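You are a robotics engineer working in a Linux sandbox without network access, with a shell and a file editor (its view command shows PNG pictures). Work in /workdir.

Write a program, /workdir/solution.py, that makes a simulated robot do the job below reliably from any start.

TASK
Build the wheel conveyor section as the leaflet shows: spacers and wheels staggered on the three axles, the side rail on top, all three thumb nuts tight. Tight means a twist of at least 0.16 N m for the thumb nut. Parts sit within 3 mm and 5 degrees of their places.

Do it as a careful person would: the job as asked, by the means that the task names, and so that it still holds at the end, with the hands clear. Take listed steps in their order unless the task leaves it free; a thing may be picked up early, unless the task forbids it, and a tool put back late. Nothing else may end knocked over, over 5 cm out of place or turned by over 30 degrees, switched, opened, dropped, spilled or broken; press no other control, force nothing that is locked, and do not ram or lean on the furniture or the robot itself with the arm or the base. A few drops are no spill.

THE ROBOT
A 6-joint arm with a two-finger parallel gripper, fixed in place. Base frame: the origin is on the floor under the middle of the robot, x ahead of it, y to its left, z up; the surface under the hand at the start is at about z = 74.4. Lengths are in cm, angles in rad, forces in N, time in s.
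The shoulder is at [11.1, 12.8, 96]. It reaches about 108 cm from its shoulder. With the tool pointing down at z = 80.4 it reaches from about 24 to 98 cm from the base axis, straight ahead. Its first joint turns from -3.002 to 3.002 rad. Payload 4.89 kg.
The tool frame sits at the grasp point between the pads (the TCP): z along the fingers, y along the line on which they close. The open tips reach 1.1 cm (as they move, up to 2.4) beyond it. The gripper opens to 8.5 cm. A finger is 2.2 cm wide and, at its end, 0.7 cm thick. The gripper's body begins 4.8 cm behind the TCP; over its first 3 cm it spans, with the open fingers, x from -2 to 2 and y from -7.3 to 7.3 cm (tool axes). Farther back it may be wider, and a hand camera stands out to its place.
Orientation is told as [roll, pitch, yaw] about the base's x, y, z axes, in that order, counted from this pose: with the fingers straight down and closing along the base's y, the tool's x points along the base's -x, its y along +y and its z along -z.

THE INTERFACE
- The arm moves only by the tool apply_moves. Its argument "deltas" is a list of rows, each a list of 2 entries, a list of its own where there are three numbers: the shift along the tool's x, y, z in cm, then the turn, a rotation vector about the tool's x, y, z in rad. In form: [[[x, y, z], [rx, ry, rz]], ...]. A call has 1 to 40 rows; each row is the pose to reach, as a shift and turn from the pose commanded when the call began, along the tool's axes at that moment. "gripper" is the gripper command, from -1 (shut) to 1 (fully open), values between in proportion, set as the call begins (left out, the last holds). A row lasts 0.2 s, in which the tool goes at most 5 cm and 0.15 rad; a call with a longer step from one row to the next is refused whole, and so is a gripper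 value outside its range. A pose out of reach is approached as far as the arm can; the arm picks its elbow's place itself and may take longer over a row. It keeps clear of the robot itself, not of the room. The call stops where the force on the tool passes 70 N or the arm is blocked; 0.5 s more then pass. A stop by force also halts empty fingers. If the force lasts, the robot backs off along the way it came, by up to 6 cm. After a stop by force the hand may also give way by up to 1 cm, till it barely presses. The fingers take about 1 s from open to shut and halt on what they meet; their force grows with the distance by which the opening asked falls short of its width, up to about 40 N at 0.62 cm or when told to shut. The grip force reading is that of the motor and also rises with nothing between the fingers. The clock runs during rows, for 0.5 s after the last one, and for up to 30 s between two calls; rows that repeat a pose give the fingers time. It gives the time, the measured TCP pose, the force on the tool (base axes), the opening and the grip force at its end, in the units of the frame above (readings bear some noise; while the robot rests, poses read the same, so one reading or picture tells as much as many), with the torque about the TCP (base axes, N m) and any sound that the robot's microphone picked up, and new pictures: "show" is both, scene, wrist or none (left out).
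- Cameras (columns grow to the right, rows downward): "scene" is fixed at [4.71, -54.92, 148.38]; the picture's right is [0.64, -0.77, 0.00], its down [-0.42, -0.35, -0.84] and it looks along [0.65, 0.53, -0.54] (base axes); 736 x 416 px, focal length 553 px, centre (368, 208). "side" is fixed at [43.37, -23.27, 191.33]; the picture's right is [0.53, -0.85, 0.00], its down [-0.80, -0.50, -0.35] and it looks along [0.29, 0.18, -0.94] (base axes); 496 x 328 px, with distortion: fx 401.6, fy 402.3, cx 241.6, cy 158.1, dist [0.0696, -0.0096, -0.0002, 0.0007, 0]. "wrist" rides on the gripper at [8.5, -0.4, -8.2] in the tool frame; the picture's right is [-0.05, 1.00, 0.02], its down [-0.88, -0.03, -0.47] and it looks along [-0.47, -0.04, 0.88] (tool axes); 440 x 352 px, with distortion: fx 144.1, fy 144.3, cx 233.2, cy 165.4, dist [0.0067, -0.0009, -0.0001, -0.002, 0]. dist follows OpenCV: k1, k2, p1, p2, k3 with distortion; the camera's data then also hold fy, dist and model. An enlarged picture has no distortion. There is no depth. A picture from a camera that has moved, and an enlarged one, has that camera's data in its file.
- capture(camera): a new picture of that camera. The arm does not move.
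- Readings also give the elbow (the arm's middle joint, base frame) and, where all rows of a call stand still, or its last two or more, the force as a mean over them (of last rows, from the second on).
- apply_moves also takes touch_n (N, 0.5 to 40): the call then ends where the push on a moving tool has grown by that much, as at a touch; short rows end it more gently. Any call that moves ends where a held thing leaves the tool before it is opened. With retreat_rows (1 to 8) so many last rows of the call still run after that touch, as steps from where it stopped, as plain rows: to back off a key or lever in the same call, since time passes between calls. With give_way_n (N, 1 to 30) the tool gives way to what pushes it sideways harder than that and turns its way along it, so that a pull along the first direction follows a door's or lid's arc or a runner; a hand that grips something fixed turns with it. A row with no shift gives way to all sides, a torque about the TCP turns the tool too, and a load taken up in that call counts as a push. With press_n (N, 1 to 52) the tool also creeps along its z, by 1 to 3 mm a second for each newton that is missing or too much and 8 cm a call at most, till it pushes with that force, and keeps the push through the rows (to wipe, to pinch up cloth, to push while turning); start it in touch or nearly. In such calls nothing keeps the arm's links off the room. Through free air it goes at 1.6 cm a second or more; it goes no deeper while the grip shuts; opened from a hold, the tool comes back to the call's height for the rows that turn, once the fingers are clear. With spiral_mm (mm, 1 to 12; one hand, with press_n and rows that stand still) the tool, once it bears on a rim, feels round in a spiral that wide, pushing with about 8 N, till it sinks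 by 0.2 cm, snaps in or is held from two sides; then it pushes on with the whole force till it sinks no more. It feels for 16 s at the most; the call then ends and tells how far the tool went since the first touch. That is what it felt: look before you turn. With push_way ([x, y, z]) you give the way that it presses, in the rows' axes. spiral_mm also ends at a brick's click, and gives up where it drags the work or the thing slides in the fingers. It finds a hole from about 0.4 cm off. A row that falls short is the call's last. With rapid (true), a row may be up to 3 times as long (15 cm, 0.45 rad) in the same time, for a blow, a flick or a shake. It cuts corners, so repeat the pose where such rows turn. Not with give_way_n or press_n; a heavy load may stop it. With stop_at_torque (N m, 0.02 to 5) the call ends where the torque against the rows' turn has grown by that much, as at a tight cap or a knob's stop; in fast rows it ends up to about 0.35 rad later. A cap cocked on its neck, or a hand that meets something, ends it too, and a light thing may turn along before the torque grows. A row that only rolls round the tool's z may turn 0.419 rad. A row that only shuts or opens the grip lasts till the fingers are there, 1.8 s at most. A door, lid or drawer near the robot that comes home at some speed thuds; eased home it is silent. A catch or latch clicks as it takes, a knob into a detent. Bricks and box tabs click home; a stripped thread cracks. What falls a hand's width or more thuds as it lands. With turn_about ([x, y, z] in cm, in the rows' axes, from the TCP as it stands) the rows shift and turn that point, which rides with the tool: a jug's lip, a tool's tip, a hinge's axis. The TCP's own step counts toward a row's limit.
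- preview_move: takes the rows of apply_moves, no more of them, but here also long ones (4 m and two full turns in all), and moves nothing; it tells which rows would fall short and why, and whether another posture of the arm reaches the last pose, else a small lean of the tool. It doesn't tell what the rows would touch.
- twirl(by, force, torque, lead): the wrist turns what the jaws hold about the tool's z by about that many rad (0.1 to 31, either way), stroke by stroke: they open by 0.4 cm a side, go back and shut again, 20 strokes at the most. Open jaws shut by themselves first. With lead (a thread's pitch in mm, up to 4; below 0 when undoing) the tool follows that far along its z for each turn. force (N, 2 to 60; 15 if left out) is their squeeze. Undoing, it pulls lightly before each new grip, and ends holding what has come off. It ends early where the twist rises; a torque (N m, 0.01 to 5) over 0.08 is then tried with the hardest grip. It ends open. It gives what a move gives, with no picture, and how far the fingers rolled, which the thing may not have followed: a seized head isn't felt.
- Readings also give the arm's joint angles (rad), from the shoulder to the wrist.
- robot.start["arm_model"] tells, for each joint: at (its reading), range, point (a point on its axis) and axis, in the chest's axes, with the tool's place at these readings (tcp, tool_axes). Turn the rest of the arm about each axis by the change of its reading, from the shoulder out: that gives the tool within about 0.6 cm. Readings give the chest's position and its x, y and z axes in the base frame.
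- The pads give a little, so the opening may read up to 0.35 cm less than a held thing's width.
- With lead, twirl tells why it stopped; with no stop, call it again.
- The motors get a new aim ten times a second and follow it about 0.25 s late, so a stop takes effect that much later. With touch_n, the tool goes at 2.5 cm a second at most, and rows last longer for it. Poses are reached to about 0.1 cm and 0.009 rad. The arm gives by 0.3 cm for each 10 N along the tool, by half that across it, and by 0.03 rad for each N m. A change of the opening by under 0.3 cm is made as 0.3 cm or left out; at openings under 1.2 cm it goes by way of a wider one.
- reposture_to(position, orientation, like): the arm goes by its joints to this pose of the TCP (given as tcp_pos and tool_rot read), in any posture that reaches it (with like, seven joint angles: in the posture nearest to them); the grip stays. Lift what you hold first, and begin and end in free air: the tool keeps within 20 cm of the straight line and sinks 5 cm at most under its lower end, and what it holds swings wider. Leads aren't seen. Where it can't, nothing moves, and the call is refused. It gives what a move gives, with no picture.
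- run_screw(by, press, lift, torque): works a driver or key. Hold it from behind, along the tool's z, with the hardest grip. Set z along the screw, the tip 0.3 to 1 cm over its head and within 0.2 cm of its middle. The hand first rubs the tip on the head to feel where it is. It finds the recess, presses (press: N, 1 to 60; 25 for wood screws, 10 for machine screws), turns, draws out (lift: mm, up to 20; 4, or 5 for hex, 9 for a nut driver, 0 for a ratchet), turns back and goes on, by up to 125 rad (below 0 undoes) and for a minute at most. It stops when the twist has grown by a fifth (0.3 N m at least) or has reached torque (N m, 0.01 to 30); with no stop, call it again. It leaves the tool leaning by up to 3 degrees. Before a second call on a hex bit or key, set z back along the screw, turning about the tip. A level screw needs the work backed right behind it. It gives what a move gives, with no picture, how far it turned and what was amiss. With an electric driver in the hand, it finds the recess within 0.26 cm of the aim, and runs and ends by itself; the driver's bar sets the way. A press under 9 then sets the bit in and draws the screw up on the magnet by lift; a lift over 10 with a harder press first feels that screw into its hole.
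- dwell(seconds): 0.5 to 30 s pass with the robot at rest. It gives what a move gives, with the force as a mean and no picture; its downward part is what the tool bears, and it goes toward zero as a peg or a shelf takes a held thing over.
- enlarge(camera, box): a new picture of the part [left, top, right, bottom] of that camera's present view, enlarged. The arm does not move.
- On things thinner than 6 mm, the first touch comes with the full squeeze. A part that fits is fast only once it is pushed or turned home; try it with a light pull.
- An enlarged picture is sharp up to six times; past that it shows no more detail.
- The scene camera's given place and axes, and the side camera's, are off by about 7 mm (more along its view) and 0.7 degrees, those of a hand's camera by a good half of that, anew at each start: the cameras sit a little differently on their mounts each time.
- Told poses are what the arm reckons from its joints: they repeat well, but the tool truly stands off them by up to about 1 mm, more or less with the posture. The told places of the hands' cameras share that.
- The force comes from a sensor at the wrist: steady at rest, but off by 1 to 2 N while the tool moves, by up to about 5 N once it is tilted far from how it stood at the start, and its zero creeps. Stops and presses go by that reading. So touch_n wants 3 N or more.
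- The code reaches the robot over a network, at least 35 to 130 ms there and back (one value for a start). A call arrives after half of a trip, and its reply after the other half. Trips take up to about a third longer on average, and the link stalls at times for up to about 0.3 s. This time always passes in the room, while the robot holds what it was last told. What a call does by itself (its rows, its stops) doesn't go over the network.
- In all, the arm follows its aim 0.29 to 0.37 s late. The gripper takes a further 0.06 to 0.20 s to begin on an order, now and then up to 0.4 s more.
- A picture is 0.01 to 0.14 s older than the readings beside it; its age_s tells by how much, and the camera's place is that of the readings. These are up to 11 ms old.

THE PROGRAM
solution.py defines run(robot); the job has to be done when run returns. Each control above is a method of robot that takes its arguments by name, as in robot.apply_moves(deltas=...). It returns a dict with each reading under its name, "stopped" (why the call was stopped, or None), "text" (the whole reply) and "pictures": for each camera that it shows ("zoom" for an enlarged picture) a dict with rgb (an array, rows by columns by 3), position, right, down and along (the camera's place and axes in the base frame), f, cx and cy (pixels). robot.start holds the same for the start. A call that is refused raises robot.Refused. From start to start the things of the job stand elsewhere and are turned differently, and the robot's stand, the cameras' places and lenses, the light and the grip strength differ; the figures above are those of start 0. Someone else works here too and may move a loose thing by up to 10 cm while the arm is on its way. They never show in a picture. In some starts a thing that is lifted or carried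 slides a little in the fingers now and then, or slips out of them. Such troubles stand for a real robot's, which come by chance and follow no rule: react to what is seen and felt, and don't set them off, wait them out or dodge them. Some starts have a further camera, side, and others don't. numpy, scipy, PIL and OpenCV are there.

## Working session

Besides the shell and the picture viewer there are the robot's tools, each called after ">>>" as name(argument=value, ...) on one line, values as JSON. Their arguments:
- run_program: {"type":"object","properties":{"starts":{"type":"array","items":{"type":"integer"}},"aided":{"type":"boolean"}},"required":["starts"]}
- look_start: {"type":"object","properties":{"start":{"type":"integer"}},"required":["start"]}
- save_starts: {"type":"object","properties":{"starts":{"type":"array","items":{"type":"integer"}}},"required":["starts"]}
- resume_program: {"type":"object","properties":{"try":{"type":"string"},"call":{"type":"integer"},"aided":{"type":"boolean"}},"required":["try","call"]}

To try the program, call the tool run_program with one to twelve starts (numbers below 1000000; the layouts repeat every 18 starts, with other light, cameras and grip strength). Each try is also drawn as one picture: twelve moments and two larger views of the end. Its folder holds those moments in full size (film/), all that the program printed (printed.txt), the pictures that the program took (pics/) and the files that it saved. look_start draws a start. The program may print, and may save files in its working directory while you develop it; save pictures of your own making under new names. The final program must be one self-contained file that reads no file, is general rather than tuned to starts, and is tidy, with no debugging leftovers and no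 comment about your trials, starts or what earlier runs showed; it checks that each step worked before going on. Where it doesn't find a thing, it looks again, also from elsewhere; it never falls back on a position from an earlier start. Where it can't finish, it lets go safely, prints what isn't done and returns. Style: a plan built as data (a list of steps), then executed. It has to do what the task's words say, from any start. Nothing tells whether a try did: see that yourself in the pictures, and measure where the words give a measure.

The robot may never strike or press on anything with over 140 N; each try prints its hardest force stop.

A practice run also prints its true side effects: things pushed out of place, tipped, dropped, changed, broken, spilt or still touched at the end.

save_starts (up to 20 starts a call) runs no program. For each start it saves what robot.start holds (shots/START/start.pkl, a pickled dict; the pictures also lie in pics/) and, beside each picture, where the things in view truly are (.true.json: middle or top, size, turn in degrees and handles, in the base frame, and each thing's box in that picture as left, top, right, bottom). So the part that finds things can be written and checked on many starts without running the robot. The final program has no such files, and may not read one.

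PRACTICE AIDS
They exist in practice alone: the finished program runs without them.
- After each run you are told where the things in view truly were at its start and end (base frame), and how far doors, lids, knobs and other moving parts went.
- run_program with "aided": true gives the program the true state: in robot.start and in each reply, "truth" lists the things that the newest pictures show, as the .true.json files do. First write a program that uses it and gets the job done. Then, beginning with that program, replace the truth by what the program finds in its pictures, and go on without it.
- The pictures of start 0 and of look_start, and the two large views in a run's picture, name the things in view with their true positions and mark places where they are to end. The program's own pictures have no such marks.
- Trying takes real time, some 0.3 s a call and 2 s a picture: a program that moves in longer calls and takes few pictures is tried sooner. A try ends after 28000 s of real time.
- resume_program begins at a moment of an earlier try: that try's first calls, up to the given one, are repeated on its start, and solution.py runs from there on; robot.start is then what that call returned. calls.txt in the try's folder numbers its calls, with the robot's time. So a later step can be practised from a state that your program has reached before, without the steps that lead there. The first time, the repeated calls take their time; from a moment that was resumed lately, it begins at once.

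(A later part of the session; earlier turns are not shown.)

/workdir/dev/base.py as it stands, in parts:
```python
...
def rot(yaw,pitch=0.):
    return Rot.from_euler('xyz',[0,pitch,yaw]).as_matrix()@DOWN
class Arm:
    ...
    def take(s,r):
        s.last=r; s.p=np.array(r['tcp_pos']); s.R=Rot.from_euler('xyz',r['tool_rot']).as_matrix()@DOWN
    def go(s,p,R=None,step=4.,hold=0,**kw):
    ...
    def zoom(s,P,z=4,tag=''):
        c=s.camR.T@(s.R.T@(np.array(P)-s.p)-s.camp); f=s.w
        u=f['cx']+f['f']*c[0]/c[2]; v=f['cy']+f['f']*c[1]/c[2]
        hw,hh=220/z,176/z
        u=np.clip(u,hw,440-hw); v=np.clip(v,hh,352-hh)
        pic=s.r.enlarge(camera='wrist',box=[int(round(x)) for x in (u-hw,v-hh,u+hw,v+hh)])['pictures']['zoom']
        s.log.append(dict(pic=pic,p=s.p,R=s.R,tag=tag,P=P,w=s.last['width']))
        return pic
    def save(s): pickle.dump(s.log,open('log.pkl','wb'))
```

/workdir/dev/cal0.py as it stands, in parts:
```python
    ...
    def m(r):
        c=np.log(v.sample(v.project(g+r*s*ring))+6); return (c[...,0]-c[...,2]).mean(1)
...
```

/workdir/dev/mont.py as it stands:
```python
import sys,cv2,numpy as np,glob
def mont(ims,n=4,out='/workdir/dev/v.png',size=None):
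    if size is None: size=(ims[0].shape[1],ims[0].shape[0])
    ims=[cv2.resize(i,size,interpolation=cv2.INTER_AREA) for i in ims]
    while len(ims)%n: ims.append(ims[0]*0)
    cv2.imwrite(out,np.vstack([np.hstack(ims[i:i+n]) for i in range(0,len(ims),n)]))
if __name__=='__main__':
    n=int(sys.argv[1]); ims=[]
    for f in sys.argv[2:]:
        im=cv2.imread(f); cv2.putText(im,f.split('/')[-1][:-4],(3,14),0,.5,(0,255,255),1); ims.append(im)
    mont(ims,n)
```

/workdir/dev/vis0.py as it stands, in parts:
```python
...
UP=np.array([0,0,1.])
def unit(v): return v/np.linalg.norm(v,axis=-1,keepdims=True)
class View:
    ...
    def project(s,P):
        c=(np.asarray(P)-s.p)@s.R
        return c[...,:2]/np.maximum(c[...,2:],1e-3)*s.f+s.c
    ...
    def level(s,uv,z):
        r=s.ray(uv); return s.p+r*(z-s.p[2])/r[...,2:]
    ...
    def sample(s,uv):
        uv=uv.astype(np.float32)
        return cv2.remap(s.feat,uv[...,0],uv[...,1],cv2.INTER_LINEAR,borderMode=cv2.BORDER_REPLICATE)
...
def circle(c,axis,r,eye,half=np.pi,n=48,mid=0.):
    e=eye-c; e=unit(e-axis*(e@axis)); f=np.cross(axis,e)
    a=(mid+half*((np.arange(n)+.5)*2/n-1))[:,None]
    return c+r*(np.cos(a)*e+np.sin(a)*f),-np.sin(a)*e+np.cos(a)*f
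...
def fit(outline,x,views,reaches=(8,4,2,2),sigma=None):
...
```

```bash
cd /workdir; for s in 32 45; do sed 's/array//; s/  */ /g' runs/007_start$s/slip.txt | awk '/^ /{printf "%s |",$0; next}{printf "\n%s:",$0}' ; echo; done
```

```text
short spacer: shut 11.6 h 2.6 w 1.76 (([-0.1, -0. , 1.8]), 0) ['mean force: [-0.01, 0.07, 0.49]', "joints allow a turn about the tool's z of: [3.316, -2.793]"] | up22 13.7 h 24.6 w 1.76 (([-0.1, -0. , 1.8]), 0) ["joints allow a turn about the tool's z of: [3.316, -2.793]"] | side 15.3 h 24.6 w 1.76 (([-0.1, -0. , 1.8]), 0) ["joints allow a turn about the tool's z of: [3.316, -2.618]"] | back 16.8 h 24.5 w 1.76 (([-0.1, -0. , 1.8]), 0) ["joints allow a turn about the tool's z of: [3.316, -2.793]"] | down 18.8 h 5.6 w 1.76 (([-0.1, -0. , 1.7]), 0) ["joints allow a turn about the tool's z of: [3.316, -2.793]"] |
long spacer: shut 31.4 h 2.6 w 1.85 (([-0.1, -0. , 0.6]), 0) ['mean force: [0.28, -0.17, 0.1]', "joints allow a turn about the tool's z of: [3.316, -2.618]"] | up22 33.5 h 24.7 w 1.85 (([-0.1, -0.1, 0.6]), 0) ["joints allow a turn about the tool's z of: [3.316, -2.618]"] | side 35.1 h 24.7 w 1.85 (([-0.1, 0. , 0.6]), 0) ["joints allow a turn about the tool's z of: [3.491, -2.443]"] | back 36.6 h 24.6 w 1.79 (([ 0. , -0. , 0.6]), 0) ["joints allow a turn about the tool's z of: [3.316, -2.618]"] | down 38.6 h 5.6 w 1.79 (([-0.1, 0. , 0.6]), 0) ["joints allow a turn about the tool's z of: [3.316, -2.618]"] |
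long spacer: shut 52.8 h 2.6 w 1.88 (([-0.1, -0. , 0.6]), 0) ['mean force: [0.1, -0.39, 0.53]', "joints allow a turn about the tool's z of: [3.142, -2.793]"] | up22 55.0 h 24.6 w 1.88 (([-0.1, -0. , 0.6]), 0) ["joints allow a turn about the tool's z of: [3.142, -2.793]"] | side 56.6 h 24.6 w 1.88 (([-0.1, -0. , 0.6]), 0) ["joints allow a turn about the tool's z of: [3.142, -2.793]"] | back 58.1 h 24.6 w 1.88 (([-0.1, -0.1, 0.7]), 0) ["joints allow a turn about the tool's z of: [3.142, -2.793]"] | down 60.0 h 5.6 w 1.88 (([-0.1, -0.1, 0.6]), 0) ["joints allow a turn about the tool's z of: [3.142, -2.793]"] |
skate wheel: shut 79.0 h 2.5 w 4.96 (([ 0. , -0. , 1.6]), 0) ['mean force: [-0.06, -0.42, 0.19]', "joints allow a turn about the tool's z of: [3.142, -2.793]"] | up22 81.2 h 24.5 w 4.96 (([-0. , -0. , 1.7]), 0) ["joints allow a turn about the tool's z of: [3.142, -2.793]"] | side 82.9 h 24.4 w 4.96 (([-0. , -0. , 1.6]), 0) ["joints allow a turn about the tool's z of: [3.142, -2.793]"] | back 84.6 h 24.4 w 4.96 (([-0. , -0. , 1.6]), 0) ["joints allow a turn about the tool's z of: [3.142, -2.793]"] | down 86.5 h 5.4 w 4.96 (([-0. , -0.1, 1.6]), 0) ["joints allow a turn about the tool's z of: [3.142, -2.793]"] |
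long spacer: shut 101.9 h 2.6 w 1.88 (([-0.1, -0.1, 0.6]), 0) ['mean force: [0.02, -0.08, 0.25]', "joints allow a turn about the tool's z of: [3.142, -2.793]"] | up22 104.0 h 24.6 w 1.88 (([-0.1, -0.1, 0.5]), 0) ["joints allow a turn about the tool's z of: [3.142, -2.793]"] | side 105.5 h 24.6 w 1.88 (([-0.1, 0. , 0.5]), 0) ["joints allow a turn about the tool's z of: [3.142, -2.793]"] | back 107.1 h 24.6 w 1.88 (([-0.1, -0.1, 0.6]), 0) ["joints allow a turn about the tool's z of: [3.142, -2.793]"] | down 109.1 h 5.6 w 1.88 (([-0.1, -0.1, 0.6]), 0) ["joints allow a turn about the tool's z of: [3.142, -2.793]"] |
skate wheel: shut 125.5 h 2.5 w 5.07 (([-0.2, -0. , 1.6]), 0) ['mean force: [-0.15, -0.24, 0.27]', "joints allow a turn about the tool's z of: [3.142, -2.793]"] | up22 127.6 h 24.4 w 5.07 (([-0.1, -0.1, 1.6]), 0) ["joints allow a turn about the tool's z of: [3.142, -2.793]"] | side 129.1 h 24.4 w 5.07 (([-0.1, -0. , 1.6]), 0) ["joints allow a turn about the tool's z of: [3.142, -2.793]"] | back 130.7 h 24.4 w 5.07 (([-0.1, -0. , 1.6]), 0) ["joints allow a turn about the tool's z of: [3.142, -2.793]"] | down 132.6 h 5.4 w 5.07 (([-0.1, -0. , 1.6]), 0) ["joints allow a turn about the tool's z of: [3.142, -2.793]"] |
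short spacer: shut 148.0 h 2.6 w 1.76 (([-0.2, -0. , 1.8]), 0) ['mean force: [0.02, -0.11, 0.54]', "joints allow a turn about the tool's z of: [3.316, -2.793]"] | up22 150.2 h 24.6 w 1.76 (([-0.1, -0. , 1.8]), 0) ["joints allow a turn about the tool's z of: [3.316, -2.793]"] | side 151.9 h 24.6 w 1.76 (([-0.1, -0. , 1.8]), 0) ["joints allow a turn about the tool's z of: [3.316, -2.618]"] | back 153.6 h 24.5 w 1.76 (([-0.1, 0. , 1.8]), 0) ["joints allow a turn about the tool's z of: [3.316, -2.793]"] | down 155.6 h 5.6 w 1.76 (([-0.1, -0. , 1.9]), 0) ["joints allow a turn about the tool's z of: [3.316, -2.793]"] |
skate wheel: shut 174.3 h 2.4 w 5.04 (([-0. , -0.1, 1.5]), 0) ['mean force: [-0.28, -0.38, 0.37]', "joints allow a turn about the tool's z of: [3.142, -2.793]"] | up22 176.4 h 24.5 w 5.04 (([ 0. , -0.1, 1.6]), 0) ["joints allow a turn about the tool's z of: [3.142, -2.793]"] | side 178.2 h 24.4 w 5.04 (([-0.1, -0. , 1.6]), 0) ["joints allow a turn about the tool's z of: [3.142, -2.793]"] | back 179.9 h 24.5 w 5.04 (([-0.1, -0.1, 1.6]), 0) ["joints allow a turn about the tool's z of: [3.142, -2.793]"] | down 181.8 h 5.5 w 5.04 (([-0.1, -0.1, 1.6]), 0) ["joints allow a turn about the tool's z of: [3.142, -2.793]"] |
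long spacer: shut 198.0 h 2.6 w 1.85 (([-0. , -0. , 0.6]), 0) ['mean force: [-0.13, 0.16, 0.43]', "joints allow a turn about the tool's z of: [3.142, -2.793]"] | up22 200.2 h 24.6 w 1.85 (([-0. , -0. , 0.5]), 0) ["joints allow a turn about the tool's z of: [3.142, -2.793]"] | side 201.9 h 24.6 w 1.85 (([-0. , -0.1, 0.6]), 0) ["joints allow a turn about the tool's z of: [3.142, -2.793]"] | back 203.6 h 24.6 w 1.85 (([-0. , -0.1, 0.6]), 0) ["joints allow a turn about the tool's z of: [3.142, -2.793]"] | down 205.6 h 5.5 w 1.79 (([-0.1, -0.1, 0.5]), 1) ["joints allow a turn about the tool's z of: [3.142, -2.793]"] |
skate wheel: shut 221.3 h 2.3 w 5.01 (([ 0.1, -0. , 1.5]), 0) ['mean force: [-0.25, -0.18, 0.49]', "joints allow a turn about the tool's z of: [3.316, -2.618]"] | up22 223.4 h 24.4 w 4.96 (([-0. , -0. , 1.5]), 0) ["joints allow a turn about the tool's z of: [3.316, -2.618]"] | side 225.0 h 24.3 w 4.96 (([-0. , -0. , 1.5]), 0) ["joints allow a turn about the tool's z of: [3.491, -2.443]"] | back 226.5 h 24.3 w 4.96 (([-0. , -0. , 1.5]), 0) ["joints allow a turn about the tool's z of: [3.316, -2.618]"] | down 228.4 h 5.4 w 4.96 (([0. , 0. , 1.5]), 0) ["joints allow a turn about the tool's z of: [3.316, -2.618]"] |
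long spacer: shut 243.2 h 2.6 w 1.76 (([-0.1, -0.1, 0.6]), 0) ['mean force: [-0.1, -0.15, 0.21]', "joints allow a turn about the tool's z of: [3.142, -2.793]"] | up22 245.3 h 24.6 w 1.76 (([-0.1, -0.1, 0.6]), 0) ["joints allow a turn about the tool's z of: [3.142, -2.793]"] | side 247.0 h 24.6 w 1.76 (([-0.2, -0. , 0.6]), 0) ["joints allow a turn about the tool's z of: [3.142, -2.793]"] | back 248.5 h 24.6 w 1.76 (([-0.1, -0. , 0.6]), 0) ["joints allow a turn about the tool's z of: [3.142, -2.793]"] | down 250.4 h 5.6 w 1.76 (([-0.1, -0.1, 0.6]), 0) ["joints allow a turn about the tool's z of: [3.142, -2.793]"] |
side rail: shut 267.7 h 2.7 w 3.19 (([-0.1, -0.1, 2. ]), 0) ['mean force: [-0.19, 0.19, 0.51]', "joints allow a turn about the tool's z of: [1.745, -4.189]"] | up22 269.8 h 24.7 w 3.19 (([-0.1, -0.1, 2. ]), 0) ["joints allow a turn about the tool's z of: [1.745, -4.189]"] | side 271.3 h 24.7 w 3.19 (([-0. , -0. , 2.1]), 0) ["joints allow a turn about the tool's z of: [1.745, -4.189]"] | back 272.9 h 24.7 w 3.19 (([-0.2, -0.1, 2.1]), 0) ["joints allow a turn about the tool's z of: [1.745, -4.189]"] | down 274.8 h 5.7 w 3.19 (([-0.1, 0. , 2.1]), 0) ["joints allow a turn about the tool's z of: [1.745, -4.189]"] |
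short spacer: shut 290.2 h 2.6 w 1.76 (([-0.1, -0. , 1.8]), 0) ['mean force: [-0.24, -0.13, 0.42]', "joints allow a turn about the tool's z of: [3.316, -2.793]"] | up22 292.3 h 24.7 w 1.76 (([-0.1, -0. , 1.9]), 0) ["joints allow a turn about the tool's z of: [3.316, -2.793]"] | side 293.8 h 24.6 w 1.76 (([-0.1, 0. , 1.8]), 0) ["joints allow a turn about the tool's z of: [3.316, -2.618]"] | back 295.3 h 24.7 w 1.76 (([-0.1, -0.1, 1.9]), 0) ["joints allow a turn about the tool's z of: [3.316, -2.793]"] | down 297.2 h 5.6 w 1.76 (([-0.1, 0. , 1.8]), 0) ["joints allow a turn about the tool's z of: [3.316, -2.793]"] |
long spacer: shut 310.1 h 2.6 w 1.76 (([-0. , -0. , 0.6]), 0) ['mean force: [-0.41, 0.19, 0.29]', "joints allow a turn about the tool's z of: [3.316, -2.618]"] | up22 312.3 h 24.7 w 1.76 (([-0.1, -0.1, 0.6]), 0) ["joints allow a turn about the tool's z of: [3.316, -2.618]"] | side 313.8 h 24.6 w 1.76 (([-0. , 0.1, 0.4]), 0) ["joints allow a turn about the tool's z of: [3.491, -2.443]"] | back 315.3 h 24.6 w 1.76 (([-0. , -0. , 0.4]), 0) ["joints allow a turn about the tool's z of: [3.316, -2.618]"] | down 317.2 h 5.7 w 1.76 (([0. , 0. , 0.4]), 0) ["joints allow a turn about the tool's z of: [3.316, -2.618]"] |
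long spacer: shut 331.4 h 2.6 w 1.88 (([-0. , -0.1, 0.6]), 0) ['mean force: [-0.29, 0.21, -0.04]', "joints allow a turn about the tool's z of: [3.142, -2.793]"] | up22 333.6 h 24.6 w 1.88 (([-0.1, -0.1, 0.7]), 0) ["joints allow a turn about the tool's z of: [3.142, -2.793]"] | side 335.4 h 24.6 w 1.88 (([-0.1, -0.1, 0.6]), 0) ["joints allow a turn about the tool's z of: [3.142, -2.793]"] | back 336.9 h 24.6 w 1.88 (([-0.1, -0.1, 0.6]), 0) ["joints allow a turn about the tool's z of: [3.142, -2.793]"] | down 338.8 h 5.6 w 1.88 (([-0.1, -0.1, 0.6]), 0) ["joints allow a turn about the tool's z of: [3.142, -2.793]"] |
skate wheel: shut 356.3 h 2.5 w 4.96 (([ 0. , -0. , 1.6]), 0) ['mean force: [-0.71, 0.3, 0.35]', "joints allow a turn about the tool's z of: [3.142, -2.793]"] | up22 358.4 h 24.4 w 4.96 (([-0. , -0. , 1.5]), 0) ["joints allow a turn about the tool's z of: [3.142, -2.793]"] | side 360.1 h 24.4 w 4.96 (([-0. , -0. , 1.6]), 0) ["joints allow a turn about the tool's z of: [3.142, -2.793]"] | back 361.9 h 24.4 w 4.96 (([ 0. , -0. , 1.6]), 0) ["joints allow a turn about the tool's z of: [3.142, -2.793]"] | down 363.8 h 5.4 w 4.96 (([-0. , -0. , 1.6]), 0) ["joints allow a turn about the tool's z of: [3.142, -2.793]"] |
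long spacer: shut 380.9 h 2.7 w 1.85 (([-0.1, -0.1, 0.7]), 0) ['mean force: [-0.71, 0.07, 0.15]', "joints allow a turn about the tool's z of: [3.142, -2.793]"] | up22 383.0 h 24.7 w 1.85 (([-0.1, -0.1, 0.7]), 0) ["joints allow a turn about the tool's z of: [3.142, -2.793]"] | side 384.5 h 24.6 w 1.85 (([-0.1, -0. , 0.6]), 0) ["joints allow a turn about the tool's z of: [3.142, -2.793]"] | back 386.1 h 24.6 w 1.85 (([-0.1, -0.1, 0.7]), 0) ["joints allow a turn about the tool's z of: [3.142, -2.793]"] | down 388.0 h 5.7 w 1.85 (([-0.1, -0.1, 0.7]), 0) ["joints allow a turn about the tool's z of: [3.142, -2.793]"] |
skate wheel: shut 404.0 h 2.5 w 5.07 (([ 0. , -0. , 1.6]), 0) ['mean force: [-0.89, 0.01, 0.17]', "joints allow a turn about the tool's z of: [3.142, -2.793]"] | up22 406.1 h 24.5 w 5.07 (([-0.1, -0. , 1.7]), 0) ["joints allow a turn about the tool's z of: [3.142, -2.793]"] | side 407.8 h 24.4 w 5.07 (([-0.1, -0. , 1.6]), 0) ["joints allow a turn about the tool's z of: [3.142, -2.793]"] | back 409.6 h 24.4 w 5.07 (([-0. , -0.1, 1.6]), 0) ["joints allow a turn about the tool's z of: [3.142, -2.793]"] | down 411.5 h 5.5 w 5.07 (([-0. , 0. , 1.7]), 0) ["joints allow a turn about the tool's z of: [3.142, -2.793]"] |
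short spacer: shut 427.0 h 2.6 w 1.76 (([-0.1, -0. , 1.8]), 0) ['mean force: [-0.46, -0.14, 0.0]', "joints allow a turn about the tool's z of: [3.316, -2.793]"] | up22 429.1 h 24.7 w 1.76 (([ 0. , -0.1, 1.9]), 0) ["joints allow a turn about the tool's z of: [3.316, -2.793]"] | side 430.6 h 24.6 w 1.76 (([0. , 0. , 1.9]), 0) ["joints allow a turn about the tool's z of: [3.316, -2.618]"] | back 432.2 h 24.6 w 1.76 (([ 0., -0., 2.]), 0) ["joints allow a turn about the tool's z of: [3.316, -2.793]"] | down 434.1 h 5.6 w 1.76 (([ 0. , -0. , 1.8]), 0) ["joints allow a turn about the tool's z of: [3.316, -2.793]"] |
skate wheel: shut 451.0 h 2.5 w 5.04 (([-0. , -0. , 1.6]), 0) ['mean force: [-0.52, 0.0, 0.25]', "joints allow a turn about the tool's z of: [3.142, -2.793]"] | up22 453.2 h 24.5 w 5.04 (([-0.1, -0. , 1.6]), 0) ["joints allow a turn about the tool's z of: [3.142, -2.793]"] | side 454.9 h 24.4 w 5.04 (([-0. , -0. , 1.6]), 0) ["joints allow a turn about the tool's z of: [3.142, -2.793]"] | back 456.7 h 24.5 w 5.04 (([-0. , -0.1, 1.7]), 0) ["joints allow a turn about the tool's z of: [3.142, -2.793]"] | down 458.6 h 5.5 w 5.04 (([-0. , -0. , 1.7]), 0) ["joints allow a turn about the tool's z of: [3.142, -2.793]"] |
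long spacer: shut 474.8 h 2.6 w 1.76 (([-0. , -0.1, 0.6]), 0) ['mean force: [-0.78, -0.32, 0.53]', "joints allow a turn about the tool's z of: [3.142, -2.793]"] | up22 476.9 h 24.6 w 1.76 (([-0.1, -0.1, 0.6]), 0) ["joints allow a turn about the tool's z of: [3.142, -2.793]"] | side 478.7 h 24.6 w 1.76 (([-0.1, -0. , 0.6]), 0) ["joints allow a turn about the tool's z of: [3.142, -2.793]"] | back 480.4 h 24.6 w 1.76 (([-0.1, -0.1, 0.6]), 0) ["joints allow a turn about the tool's z of: [3.142, -2.793]"] | down 482.3 h 5.6 w 1.76 (([-0.1, -0. , 0.6]), 0) ["joints allow a turn about the tool's z of: [3.142, -2.793]"] |
skate wheel: shut 498.2 h 2.4 w 4.96 (([-0.1, -0. , 1.5]), 0) ['mean force: [-0.68, -0.11, 0.45]', "joints allow a turn about the tool's z of: [3.316, -2.618]"] | up22 500.4 h 24.5 w 4.96 (([-0.1, -0. , 1.6]), 0) ["joints allow a turn about the tool's z of: [3.316, -2.618]"] | side 502.0 h 24.3 w 4.93 (([ 0. , -0. , 2.2]), 0) ["joints allow a turn about the tool's z of: [3.491, -2.443]"] | back 503.7 h 24.3 w 4.93 (([0.1, 0. , 2.2]), 0) ["joints allow a turn about the tool's z of: [3.316, -2.618]"] | down 505.6 h 5.3 w 4.93 (([0. , 0. , 2.2]), 0) ["joints allow a turn about the tool's z of: [3.316, -2.618]"] |
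long spacer: shut 520.1 h 2.7 w 1.76 (([-0. , -0. , 0.7]), 0) ['mean force: [-0.47, 0.23, 0.34]', "joints allow a turn about the tool's z of: [3.142, -2.793]"] | up22 522.5 h 24.7 w 1.76 (([-0. , -0.1, 0.7]), 0) ["joints allow a turn about the tool's z of: [3.142, -2.793]"] | side 524.0 h 24.6 w 1.76 (([-0. , 0. , 0.6]), 0) ["joints allow a turn about the tool's z of: [3.142, -2.793]"] | back 525.5 h 24.7 w 1.76 (([-0. , -0.1, 0.7]), 0) ["joints allow a turn about the tool's z of: [3.142, -2.793]"] | down 527.4 h 5.7 w 1.76 (([ 0. , -0. , 0.7]), 0) ["joints allow a turn about the tool's z of: [3.142, -2.793]"] |
side rail: shut 544.5 h 2.6 w 3.19 (([-0.2, -0.1, 1.9]), 0) ['mean force: [-0.6, -0.09, 0.31]', "joints allow a turn about the tool's z of: [1.745, -4.189]"] | up22 546.7 h 24.5 w 3.19 (([-0.1, -0.1, 1.9]), 0) ["joints allow a turn about the tool's z of: [1.745, -4.189]"] | side 548.4 h 24.5 w 3.19 (([-0.2, -0. , 2. ]), 0) ["joints allow a turn about the tool's z of: [1.745, -4.189]"] | back 550.1 h 24.5 w 3.19 (([-0.1, -0.1, 2. ]), 0) ["joints allow a turn about the tool's z of: [1.745, -4.189]"] | down 552.1 h 5.5 w 3.19 (([-0.1, -0. , 1.9]), 0) ["joints allow a turn about the tool's z of: [1.745, -4.189]"] |

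skate wheel: shut 10.8 h 2.4 w 4.65 (([ 0. , -0.1, 1.6]), 0) ['mean force: [0.19, -0.44, 0.36]', "joints allow a turn about the tool's z of: [3.142, -2.967]"] | up22 12.8 h 24.3 w 4.65 (([-0. , -0. , 1.5]), 0) ["joints allow a turn about the tool's z of: [3.142, -2.967]"] | side 14.4 h 24.3 w 4.65 (([0. , 0. , 1.5]), 0) ["joints allow a turn about the tool's z of: [3.142, -2.793]"] | back 16.0 h 24.4 w 4.65 (([0. , 0. , 1.6]), 0) ["joints allow a turn about the tool's z of: [3.142, -2.967]"] | down 17.8 h 5.3 w 4.65 (([ 0. , -0.1, 1.5]), 0) ["joints allow a turn about the tool's z of: [3.142, -2.967]"] |
long spacer: shut 33.8 h 2.6 w 1.65 (([-0. , 0. , 0.7]), 0) ['mean force: [0.11, -0.14, 0.24]', "joints allow a turn about the tool's z of: [3.142, -2.793]"] | up22 35.8 h 24.6 w 1.65 (([-0.1, -0. , 0.7]), 0) ["joints allow a turn about the tool's z of: [3.142, -2.793]"] | side 37.2 h 24.6 w 1.65 (([-0. , -0.1, 0.7]), 0) ["joints allow a turn about the tool's z of: [3.316, -2.618]"] | back 38.6 h 24.6 w 1.65 (([-0. , -0.1, 0.7]), 0) ["joints allow a turn about the tool's z of: [3.142, -2.793]"] | down 40.5 h 5.5 w 1.65 (([-0.1, -0.1, 0.7]), 0) ["joints allow a turn about the tool's z of: [3.142, -2.793]"] |
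long spacer: shut 53.5 h 2.6 w 1.73 (([-0. , -0. , 0.7]), 0) ['mean force: [0.27, -0.53, 0.61]', "joints allow a turn about the tool's z of: [3.142, -2.793]"] | up22 55.5 h 24.6 w 1.73 (([-0. , -0. , 0.6]), 0) ["joints allow a turn about the tool's z of: [3.142, -2.793]"] | side 56.9 h 24.6 w 1.73 (([ 0. , -0. , 0.7]), 0) ["joints allow a turn about the tool's z of: [3.142, -2.793]"] | back 58.3 h 24.5 w 1.73 (([ 0. , -0. , 0.6]), 0) ["joints allow a turn about the tool's z of: [3.142, -2.793]"] | down 60.1 h 5.5 w 1.73 (([-0. , -0.1, 0.6]), 0) ["joints allow a turn about the tool's z of: [3.142, -2.793]"] |
skate wheel: shut 73.4 h 2.3 w 4.8 (([-0. , -0. , 1.5]), 0) ['mean force: [-0.43, -0.26, 0.78]', "joints allow a turn about the tool's z of: [3.316, -2.793]"] | up22 75.4 h 24.3 w 4.8 (([-0. , -0. , 1.5]), 0) ["joints allow a turn about the tool's z of: [3.316, -2.793]"] | side 76.8 h 24.3 w 4.8 (([ 0. , -0. , 1.5]), 0) ["joints allow a turn about the tool's z of: [3.316, -2.618]"] | back 78.2 h 24.3 w 4.8 (([-0. , -0.1, 1.5]), 0) ["joints allow a turn about the tool's z of: [3.316, -2.793]"] | down 80.0 h 5.3 w 4.8 (([-0. , -0.1, 1.5]), 0) ["joints allow a turn about the tool's z of: [3.316, -2.793]"] |
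long spacer: shut 93.9 h 2.5 w 1.8 (([ 0. , -0.1, 0.6]), 0) ['mean force: [0.25, 0.06, 0.5]', "joints allow a turn about the tool's z of: [3.142, -2.793]"] | up22 95.9 h 24.5 w 1.8 (([-0. , -0.1, 0.6]), 0) ["joints allow a turn about the tool's z of: [3.142, -2.793]"] | side 97.5 h 24.5 w 1.8 (([ 0. , -0. , 0.5]), 0) ["joints allow a turn about the tool's z of: [3.142, -2.793]"] | back 99.1 h 24.5 w 1.8 (([ 0. , -0.1, 0.7]), 0) ["joints allow a turn about the tool's z of: [3.142, -2.793]"] | down 100.9 h 5.5 w 1.8 (([-0. , -0.1, 0.6]), 0) ["joints allow a turn about the tool's z of: [3.142, -2.793]"] |
long spacer: shut 113.8 h 2.6 w 1.75 (([-0.1, -0.1, 0.7]), 0) ['mean force: [0.44, 0.04, 0.38]', "joints allow a turn about the tool's z of: [3.142, -2.793]"] | up22 115.8 h 24.6 w 1.75 (([-0. , -0.1, 0.6]), 0) ["joints allow a turn about the tool's z of: [3.142, -2.793]"] | side 117.4 h 24.6 w 1.75 (([-0. , -0.1, 0.7]), 0) ["joints allow a turn about the tool's z of: [3.142, -2.793]"] | back 119.0 h 24.6 w 1.75 (([ 0. , -0. , 0.7]), 0) ["joints allow a turn about the tool's z of: [3.142, -2.793]"] | down 120.8 h 5.5 w 1.75 (([-0. , -0.1, 0.6]), 0) ["joints allow a turn about the tool's z of: [3.142, -2.793]"] |
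side rail: shut 137.7 h 2.6 w 3.0 (([ 0., -0., 2.]), 0) ['mean force: [0.21, -0.09, 0.74]', "joints allow a turn about the tool's z of: [4.363, -1.745]"] | up22 139.7 h 24.6 w 3.0 (([ 0.1, -0. , 2. ]), 0) ["joints allow a turn about the tool's z of: [4.363, -1.745]"] | side 141.3 h 24.6 w 3.0 (([ 0. , -0.1, 2. ]), 0) ["joints allow a turn about the tool's z of: [4.363, -1.571]"] | back 142.9 h 24.6 w 3.0 (([ 0. , -0.1, 2. ]), 0) ["joints allow a turn about the tool's z of: [4.363, -1.745]"] | down 144.7 h 5.6 w 3.0 (([ 0., -0., 2.]), 0) ["joints allow a turn about the tool's z of: [4.363, -1.745]"] |
skate wheel: shut 159.2 h 2.4 w 4.65 (([-0. , -0.1, 1.6]), 0) ['mean force: [-0.08, -0.01, 0.58]', "joints allow a turn about the tool's z of: [3.142, -2.967]"] | up22 161.2 h 24.4 w 4.65 (([-0. , -0.1, 1.5]), 0) ["joints allow a turn about the tool's z of: [3.142, -2.967]"] | side 162.8 h 24.3 w 4.65 (([ 0. , -0. , 1.5]), 0) ["joints allow a turn about the tool's z of: [3.142, -2.793]"] | back 164.4 h 24.3 w 4.65 (([0. , 0. , 1.5]), 0) ["joints allow a turn about the tool's z of: [3.142, -2.967]"] | down 166.2 h 5.3 w 4.65 (([-0. , -0.1, 1.5]), 0) ["joints allow a turn about the tool's z of: [3.142, -2.967]"] |
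long spacer: shut 182.1 h 2.6 w 1.65 (([-0. , -0. , 0.7]), 0) ['mean force: [-0.09, 0.08, 0.33]', "joints allow a turn about the tool's z of: [3.142, -2.793]"] | up22 184.1 h 24.6 w 1.65 (([-0. , -0. , 0.7]), 0) ["joints allow a turn about the tool's z of: [3.142, -2.793]"] | side 185.5 h 24.6 w 1.65 (([-0. , -0.1, 0.7]), 0) ["joints allow a turn about the tool's z of: [3.316, -2.618]"] | back 186.9 h 24.5 w 1.65 (([-0. , -0. , 0.6]), 0) ["joints allow a turn about the tool's z of: [3.142, -2.793]"] | down 188.7 h 5.6 w 1.65 (([-0. , -0.1, 0.7]), 0) ["joints allow a turn about the tool's z of: [3.142, -2.793]"] |
long spacer: shut 201.6 h 2.6 w 1.73 (([-0.1, -0. , 0.7]), 0) ['mean force: [0.16, 0.08, 0.85]', "joints allow a turn about the tool's z of: [3.142, -2.793]"] | up22 203.6 h 24.6 w 1.73 (([-0. , -0. , 0.7]), 0) ["joints allow a turn about the tool's z of: [3.142, -2.793]"] | side 205.0 h 24.6 w 1.73 (([-0. , -0.1, 0.7]), 0) ["joints allow a turn about the tool's z of: [3.142, -2.793]"] | back 206.4 h 24.6 w 1.73 (([-0. , -0.1, 0.7]), 0) ["joints allow a turn about the tool's z of: [3.142, -2.793]"] | down 208.2 h 5.6 w 1.73 (([-0.1, -0.1, 0.7]), 0) ["joints allow a turn about the tool's z of: [3.142, -2.793]"] |
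skate wheel: shut 221.5 h 2.3 w 4.8 (([-0. , -0. , 1.5]), 0) ['mean force: [-0.02, 0.29, 0.41]', "joints allow a turn about the tool's z of: [3.316, -2.793]"] | up22 223.5 h 24.3 w 4.8 (([ 0. , -0. , 1.4]), 0) ["joints allow a turn about the tool's z of: [3.316, -2.793]"] | side 224.9 h 24.3 w 4.8 (([-0. , 0. , 1.5]), 0) ["joints allow a turn about the tool's z of: [3.316, -2.618]"] | back 226.3 h 24.3 w 4.8 (([-0. , -0.1, 1.5]), 0) ["joints allow a turn about the tool's z of: [3.316, -2.793]"] | down 228.1 h 5.4 w 4.8 (([-0. , -0. , 1.5]), 0) ["joints allow a turn about the tool's z of: [3.316, -2.793]"] |
long spacer: shut 241.9 h 2.5 w 1.8 (([-0. , -0.1, 0.6]), 0) ['mean force: [-0.11, 0.09, 0.52]', "joints allow a turn about the tool's z of: [3.142, -2.793]"] | up22 243.9 h 24.6 w 1.8 (([-0. , -0.1, 0.6]), 0) ["joints allow a turn about the tool's z of: [3.142, -2.793]"] | side 245.4 h 24.6 w 0.0 (([-2.6, -2.6, 22.7]), 0) stopped in row 4: the held thing left the tool; the commanded pose is now the measured one ["joints allow a turn about the tool's z of: [3.142, -2.793]", 'heard: thud', 'stopped in row 4: the held thing left the tool; the commanded pose is now the measured one'] |
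long spacer: shut 255.9 h 2.6 w 1.73 (([ 0. , -0. , 0.7]), 0) ['mean force: [0.03, 0.0, 0.46]', "joints allow a turn about the tool's z of: [3.142, -2.793]"] | up22 257.9 h 24.6 w 1.73 (([ 0. , -0.1, 0.7]), 0) ["joints allow a turn about the tool's z of: [3.142, -2.793]"] | side 259.5 h 24.6 w 1.73 (([ 0. , -0. , 0.7]), 0) ["joints allow a turn about the tool's z of: [3.142, -2.793]"] | back 261.1 h 24.6 w 1.73 (([ 0. , -0.1, 0.7]), 0) ["joints allow a turn about the tool's z of: [3.142, -2.793]"] | down 262.9 h 5.6 w 1.73 (([ 0.1, -0.1, 0.7]), 0) ["joints allow a turn about the tool's z of: [3.142, -2.793]"] |
side rail: shut 279.9 h 2.6 w 3.0 (([-0. , -0.1, 2. ]), 0) ['mean force: [-0.47, 0.15, 0.36]', "joints allow a turn about the tool's z of: [4.363, -1.745]"] | up22 281.9 h 24.6 w 3.0 (([-0. , 0. , 1.9]), 0) ["joints allow a turn about the tool's z of: [4.363, -1.745]"] | side 283.6 h 24.5 w 3.0 (([-0. , -0. , 1.9]), 0) ["joints allow a turn about the tool's z of: [4.363, -1.571]"] | back 285.1 h 24.5 w 3.0 (([-0. , -0.1, 1.9]), 0) ["joints allow a turn about the tool's z of: [4.363, -1.745]"] | down 287.0 h 5.6 w 3.0 (([-0. , -0.1, 1.9]), 0) ["joints allow a turn about the tool's z of: [4.363, -1.745]"] |
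```

```bash
cd /workdir && rm -rf runs/007* && cat > dev/mosaic.py <<'E'
import sys; sys.path.insert(0,'/workdir/dev')
from cal0 import *
ims=[]
for s0 in (26,21,18,32):
    L=pickle.load(open(f'data/c{s0}.pkl','rb')); m=L[-1]; x,s,tips=pickle.load(open(f'data/k{s0}.pkl','rb'))
    z0=m['truth'][0]['foot_top_z'][0]; n=np.array([np.cos(m['yaw']),np.sin(m['yaw']),0]); t=np.cross(UP,n)
    A,B=np.meshgrid(np.arange(80,-80,-.17),np.arange(55,-45,-.17))
    G=m['F']+A[...,None]*t+B[...,None]*n+z0*UP
    out=np.zeros(G.shape,np.uint8); best=np.full(A.shape,1e9); nuts=[]
    for e in L:
        if e['tag'].startswith('survey'):
            v=View(e['pic'],x); uv=v.project(G); d=np.linalg.norm(G-v.p,axis=2)+.001*np.linalg.norm(uv-[220,175],axis=2)
            ok=(uv>0).all(2)&(uv<[439,350]).all(2)&(d<best); out[ok]=v.sample(uv)[ok]; best[ok]=d[ok]
            f=np.log(v.feat+6); k,lab,st,ce=cv2.connectedComponentsWithStats((f[...,0]-f[...,1]>.6).astype(np.uint8))
            for i in range(1,k):
                P=v.level(ce[i],z0+1.3); ar=st[i,4]*(((P-v.p)@v.R[:,2])/v.f)**2
                if 4<ar<10 and np.linalg.norm((P-v.p)[:2])<25: nuts.append(P[:2].round(1).tolist())
    print(s0,nuts)
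    ims.append(out[...,::-1])
mont(ims,2)
E
python3 dev/mosaic.py
```

```text
26 [[61.0, 42.8], [40.7, 68.0], [5.0, 38.7], [12.4, 49.6], [-19.7, 52.9]]
21 [[61.7, -2.0], [75.5, -19.9], [60.8, -1.8], [58.6, 20.1], [62.0, -1.9], [69.5, 13.2]]
18 [[61.2, -22.6], [71.0, -14.2], [66.3, -6.6], [71.5, -13.8], [72.3, 27.0], [74.1, 25.9], [74.6, 26.0], [76.7, 51.8]]
32 [[54.6, 16.8], [58.8, 35.4], [55.4, 43.7], [20.9, 49.0], [26.4, 54.5]]
```

View /workdir/dev/v.png

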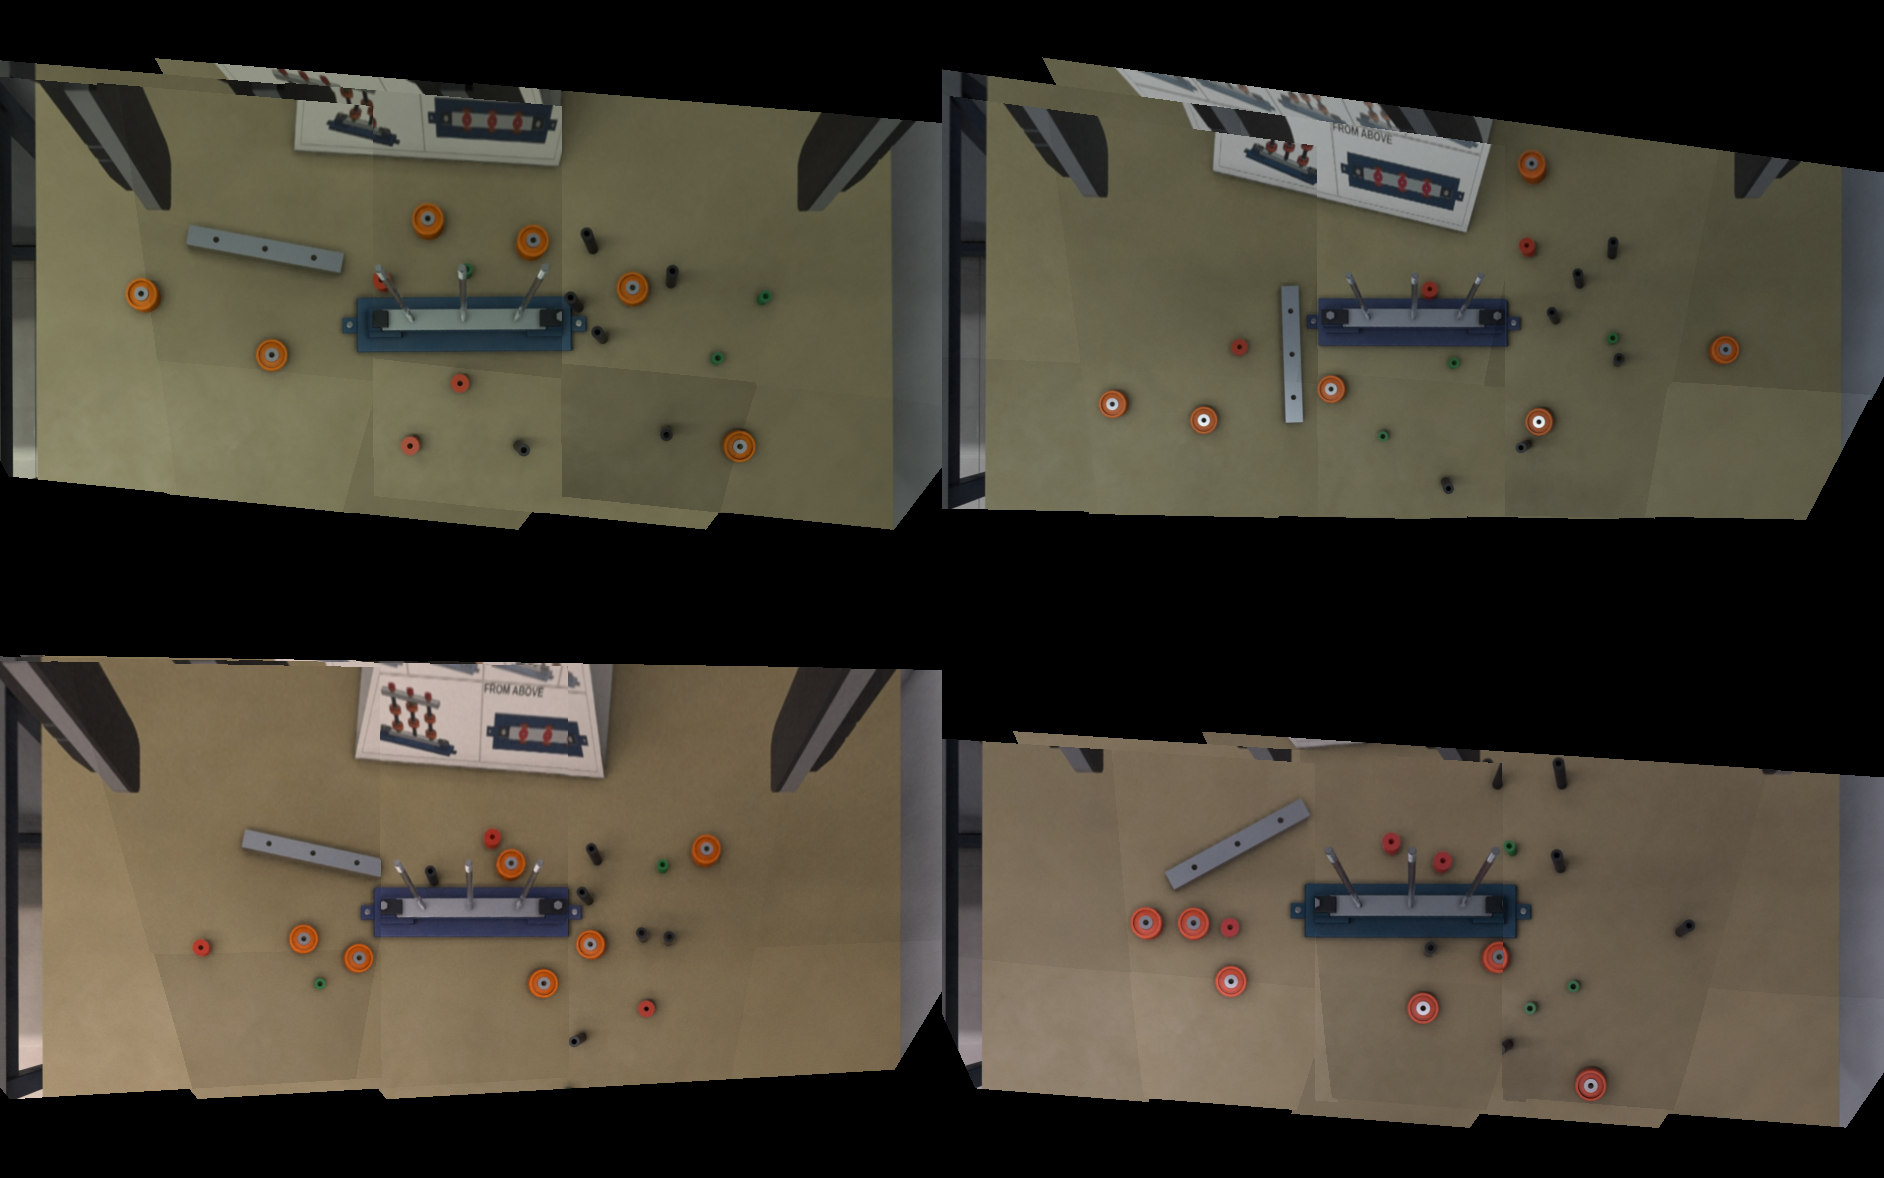

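```bash
cd /workdir && cat > solution.py <<'E'
import sys; sys.path.insert(0,'/workdir/dev')
from base import *
from vis0 import *
import base
base.print=lambda *a: None
def extra(r): return [l for l in r['text'].split('\n') if l.split(':')[0] not in ('time_s','tcp_pos','tool_rot','ft_force','moment','width','finger_force','joint angles','elbow','chest position','chest axes','mean force') and 'joints allow' not in l]
def run(robot):
    out=open('log.txt','w')
    def pr(*a): print(*a,file=out,flush=True)
    a=Arm(robot); truth=robot.start['truth']; Z=UP
    x,s,tips=pickle.load(open('/workdir/data/k26.pkl','rb')); z0=74.2; yaw=1.645
    a.go([13,55,108],rot(yaw))
    pool={}
    for t in truth: pool.setdefault(t['name'][:2],[]).append(np.array([*t['centre'][:2],z0]))
    pool['nu']=[np.array([5,38.7,z0]),np.array([12.4,49.6,z0])]
    H=dict(sh=1.4,lo=3.8,sk=1.6,nu=1.7,si=1.2); D=dict(sh=1.8,lo=1.8,sk=4.8,nu=2.8,si=3)
    seq=[(k,i%3) for i,k in enumerate('sh lo sh sk sk sk lo lo lo sk sk sk lo sh lo'.split())]+[('si',1),('nu',1),('nu',0)]
    lev=[z0+3.2*s]*3
    for k,i in seq:
        pool[k].sort(key=lambda p:np.linalg.norm(p-tips[1])); P=pool[k].pop(0); h=H[k]*s; w=D[k]*s+1.6
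        g=2.6 if k!='sk' else 2.3
        y=np.radians(-6) if k=='si' else yaw
        if np.hypot(*(P[:2]-[31.4,64.2]))<1 or np.hypot(*(P[:2]-[36,59.1]))<1: y=yaw-1.57 if P[0]>33 else yaw-.6
        a.go(P+27*Z,rot(y),gripper=w/4.25-1); a.go(P+9*Z,hold=1)
        v=View(a.zoom(P+h*Z,4,'pre '+k),x)
        c,q=fit(lambda c,v:circle(np.array([c[0],c[1],z0+h]),Z,c[2],v.p),[P[0],P[1],.44*s],[v],(12,8,4,2))
        P=np.array([c[0],c[1],z0])
        a.go(P+(g+1)*Z); a.go(P+g*Z,step=.5); r=a.go(P+g*Z,gripper=-1); a.go(P+28*Z,hold=1)
        v=View(a.zoom(a.p-(g-h)*Z,4,'held '+k),x); zt=a.p[2]-(g-h)
        c,q2=fit(lambda c,v:circle(np.array([c[0],c[1],zt]),Z,c[2],v.p),[a.p[0],a.p[1],.44*s],[v],(12,8,4,2))
        off=a.R.T@(np.array([c[0],c[1],zt])-a.p)
        t=unit(tips[0]-tips[2]); R=rot(np.arctan2(t[1],t[0]) if k=='si' else yaw)
        T=tips[i]-R@[off[0],0,0]
        a.go(T+(g+3)*Z,R); r0=a.go(T+(g+.4)*Z,step=1); e=a.p-a.cp
        pr(k,i,'q',round(q,2),round(q2,2),'off',off.round(2),'w',r['width'],'err',e.round(2),'call',robot._n)
        if k=='nu':
            r=a.go(T+(g-1.5)*Z,step=.15,touch_n=4); pr('  touch',(a.p-T-g*Z).round(2),r['ft_force'],extra(r))
            for _ in range(4):
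                r=robot.twirl(by=31,force=20,torque=.25,lead=1.3); a.take(r); a.cp,a.cR=a.p,a.R
                pr('  twirl',(a.p-T-g*Z).round(2),r['tool_rot'],r['width'],r['time_s'],r['ft_force'],r['moment'],extra(r)); a.zoom(T,3,'twirled')
                if r['stopped'] or 'twist' in r['text']: break
            a.go(a.cp,gripper=w/4.25-1)
        else:
            zt=max(T[2]-4.0,lev[i]+g-.3)
            r=a.go([T[0],T[1],zt],step=.4,touch_n=8); pr('  in',(a.p-T).round(2),'bottom above level',round(a.p[2]-g-lev[i],2),r['ft_force'],extra(r))
            r=a.go(a.cp,gripper=(w-.6)/4.25-1); pr('  open',extra(r)); lev[i]+=h
        a.go([a.cp[0],a.cp[1],z0+28])
    a.go(tips[1]+[0,-10,5],rot(yaw)); a.zoom(tips[1]-8*Z,2)
    robot.enlarge(camera='scene',box=[300,60,480,260])
    a.save()
E
```

```text
(no output)
```

>>> run_program(starts=[26], aided=true)

```text
start 26: the program ran to its end; ended at 785 s after 252 calls; force stops 2, the hardest at 70 N; side effects: skate wheel was dropped, not set down; picture: runs/008_start26/film.png
truly, at the start (base frame, cm): short spacer middle [62.6, 67.7, 74.9], turned 160.0 degrees; skate wheel middle [5.2, 76.2, 75.0], turned -48.0 degrees; long spacer middle [46.9, 69.5, 76.2], turned 158.0 degrees; skate wheel middle [-42.0, 60.3, 75.0], turned 86.0 degrees; long spacer middle [31.4, 64.2, 76.2], turned 16.0 degrees; long spacer middle [23.2, 39.8, 76.2], turned -133.0 degrees; skate wheel middle [-19.9, 51.9, 75.0], turned 120.0 degrees; long spacer middle [47.8, 44.0, 76.2], turned 88.0 degrees; skate wheel middle [60.1, 42.8, 75.0], turned 74.0 degrees; short spacer middle [12.1, 68.5, 74.9], turned 100.0 degrees; short spacer middle [55.5, 57.0, 74.9], turned -143.0 degrees; skate wheel middle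 [22.7, 73.9, 75.0], turned -160.0 degrees; long spacer middle [33.2, 74.3, 76.2], turned -116.0 degrees; skate wheel middle [40.6, 67.5, 75.0], turned 180.0 degrees; long spacer middle [36.0, 59.1, 76.2], turned -98.0 degrees; side rail middle [-22.3, 69.4, 74.8], turned -6.0 degrees
truly, at the end (base frame, cm): short spacer middle [62.2, 67.8, 74.9], turned 161.0 degrees; skate wheel middle [12.4, 59.6, 82.4], turned -56.0 degrees; long spacer middle [20.6, 60.3, 88.5], turned 154.0 degrees; skate wheel middle [3.6, 71.5, 75.0], turned -57.0 degrees; long spacer middle [12.3, 59.7, 79.5], turned 81.0 degrees; long spacer middle [20.6, 60.3, 82.7], turned -136.0 degrees; skate wheel middle [20.6, 60.3, 85.6], turned 118.0 degrees; long spacer middle [4.2, 59.0, 85.3], turned 86.0 degrees; skate wheel middle [12.4, 59.7, 88.2], turned 79.0 degrees; short spacer middle [20.6, 60.3, 78.2], turned 70.0 degrees; short spacer middle [67.4, 52.3, 75.1], turned 65.0 degrees; skate wheel middle [20.6, 60.3, 79.8], turned -170.0 degrees; long spacer middle [4.2, 59.0, 81.2], turned -107.0 degrees; skate wheel middle [4.2, 59.1, 78.3], turned 180.0 degrees; long spacer middle [12.4, 59.7, 85.3], turned -24.0 degrees; side rail middle [12.4, 59.7, 90.6], turned 4.0 degrees
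```

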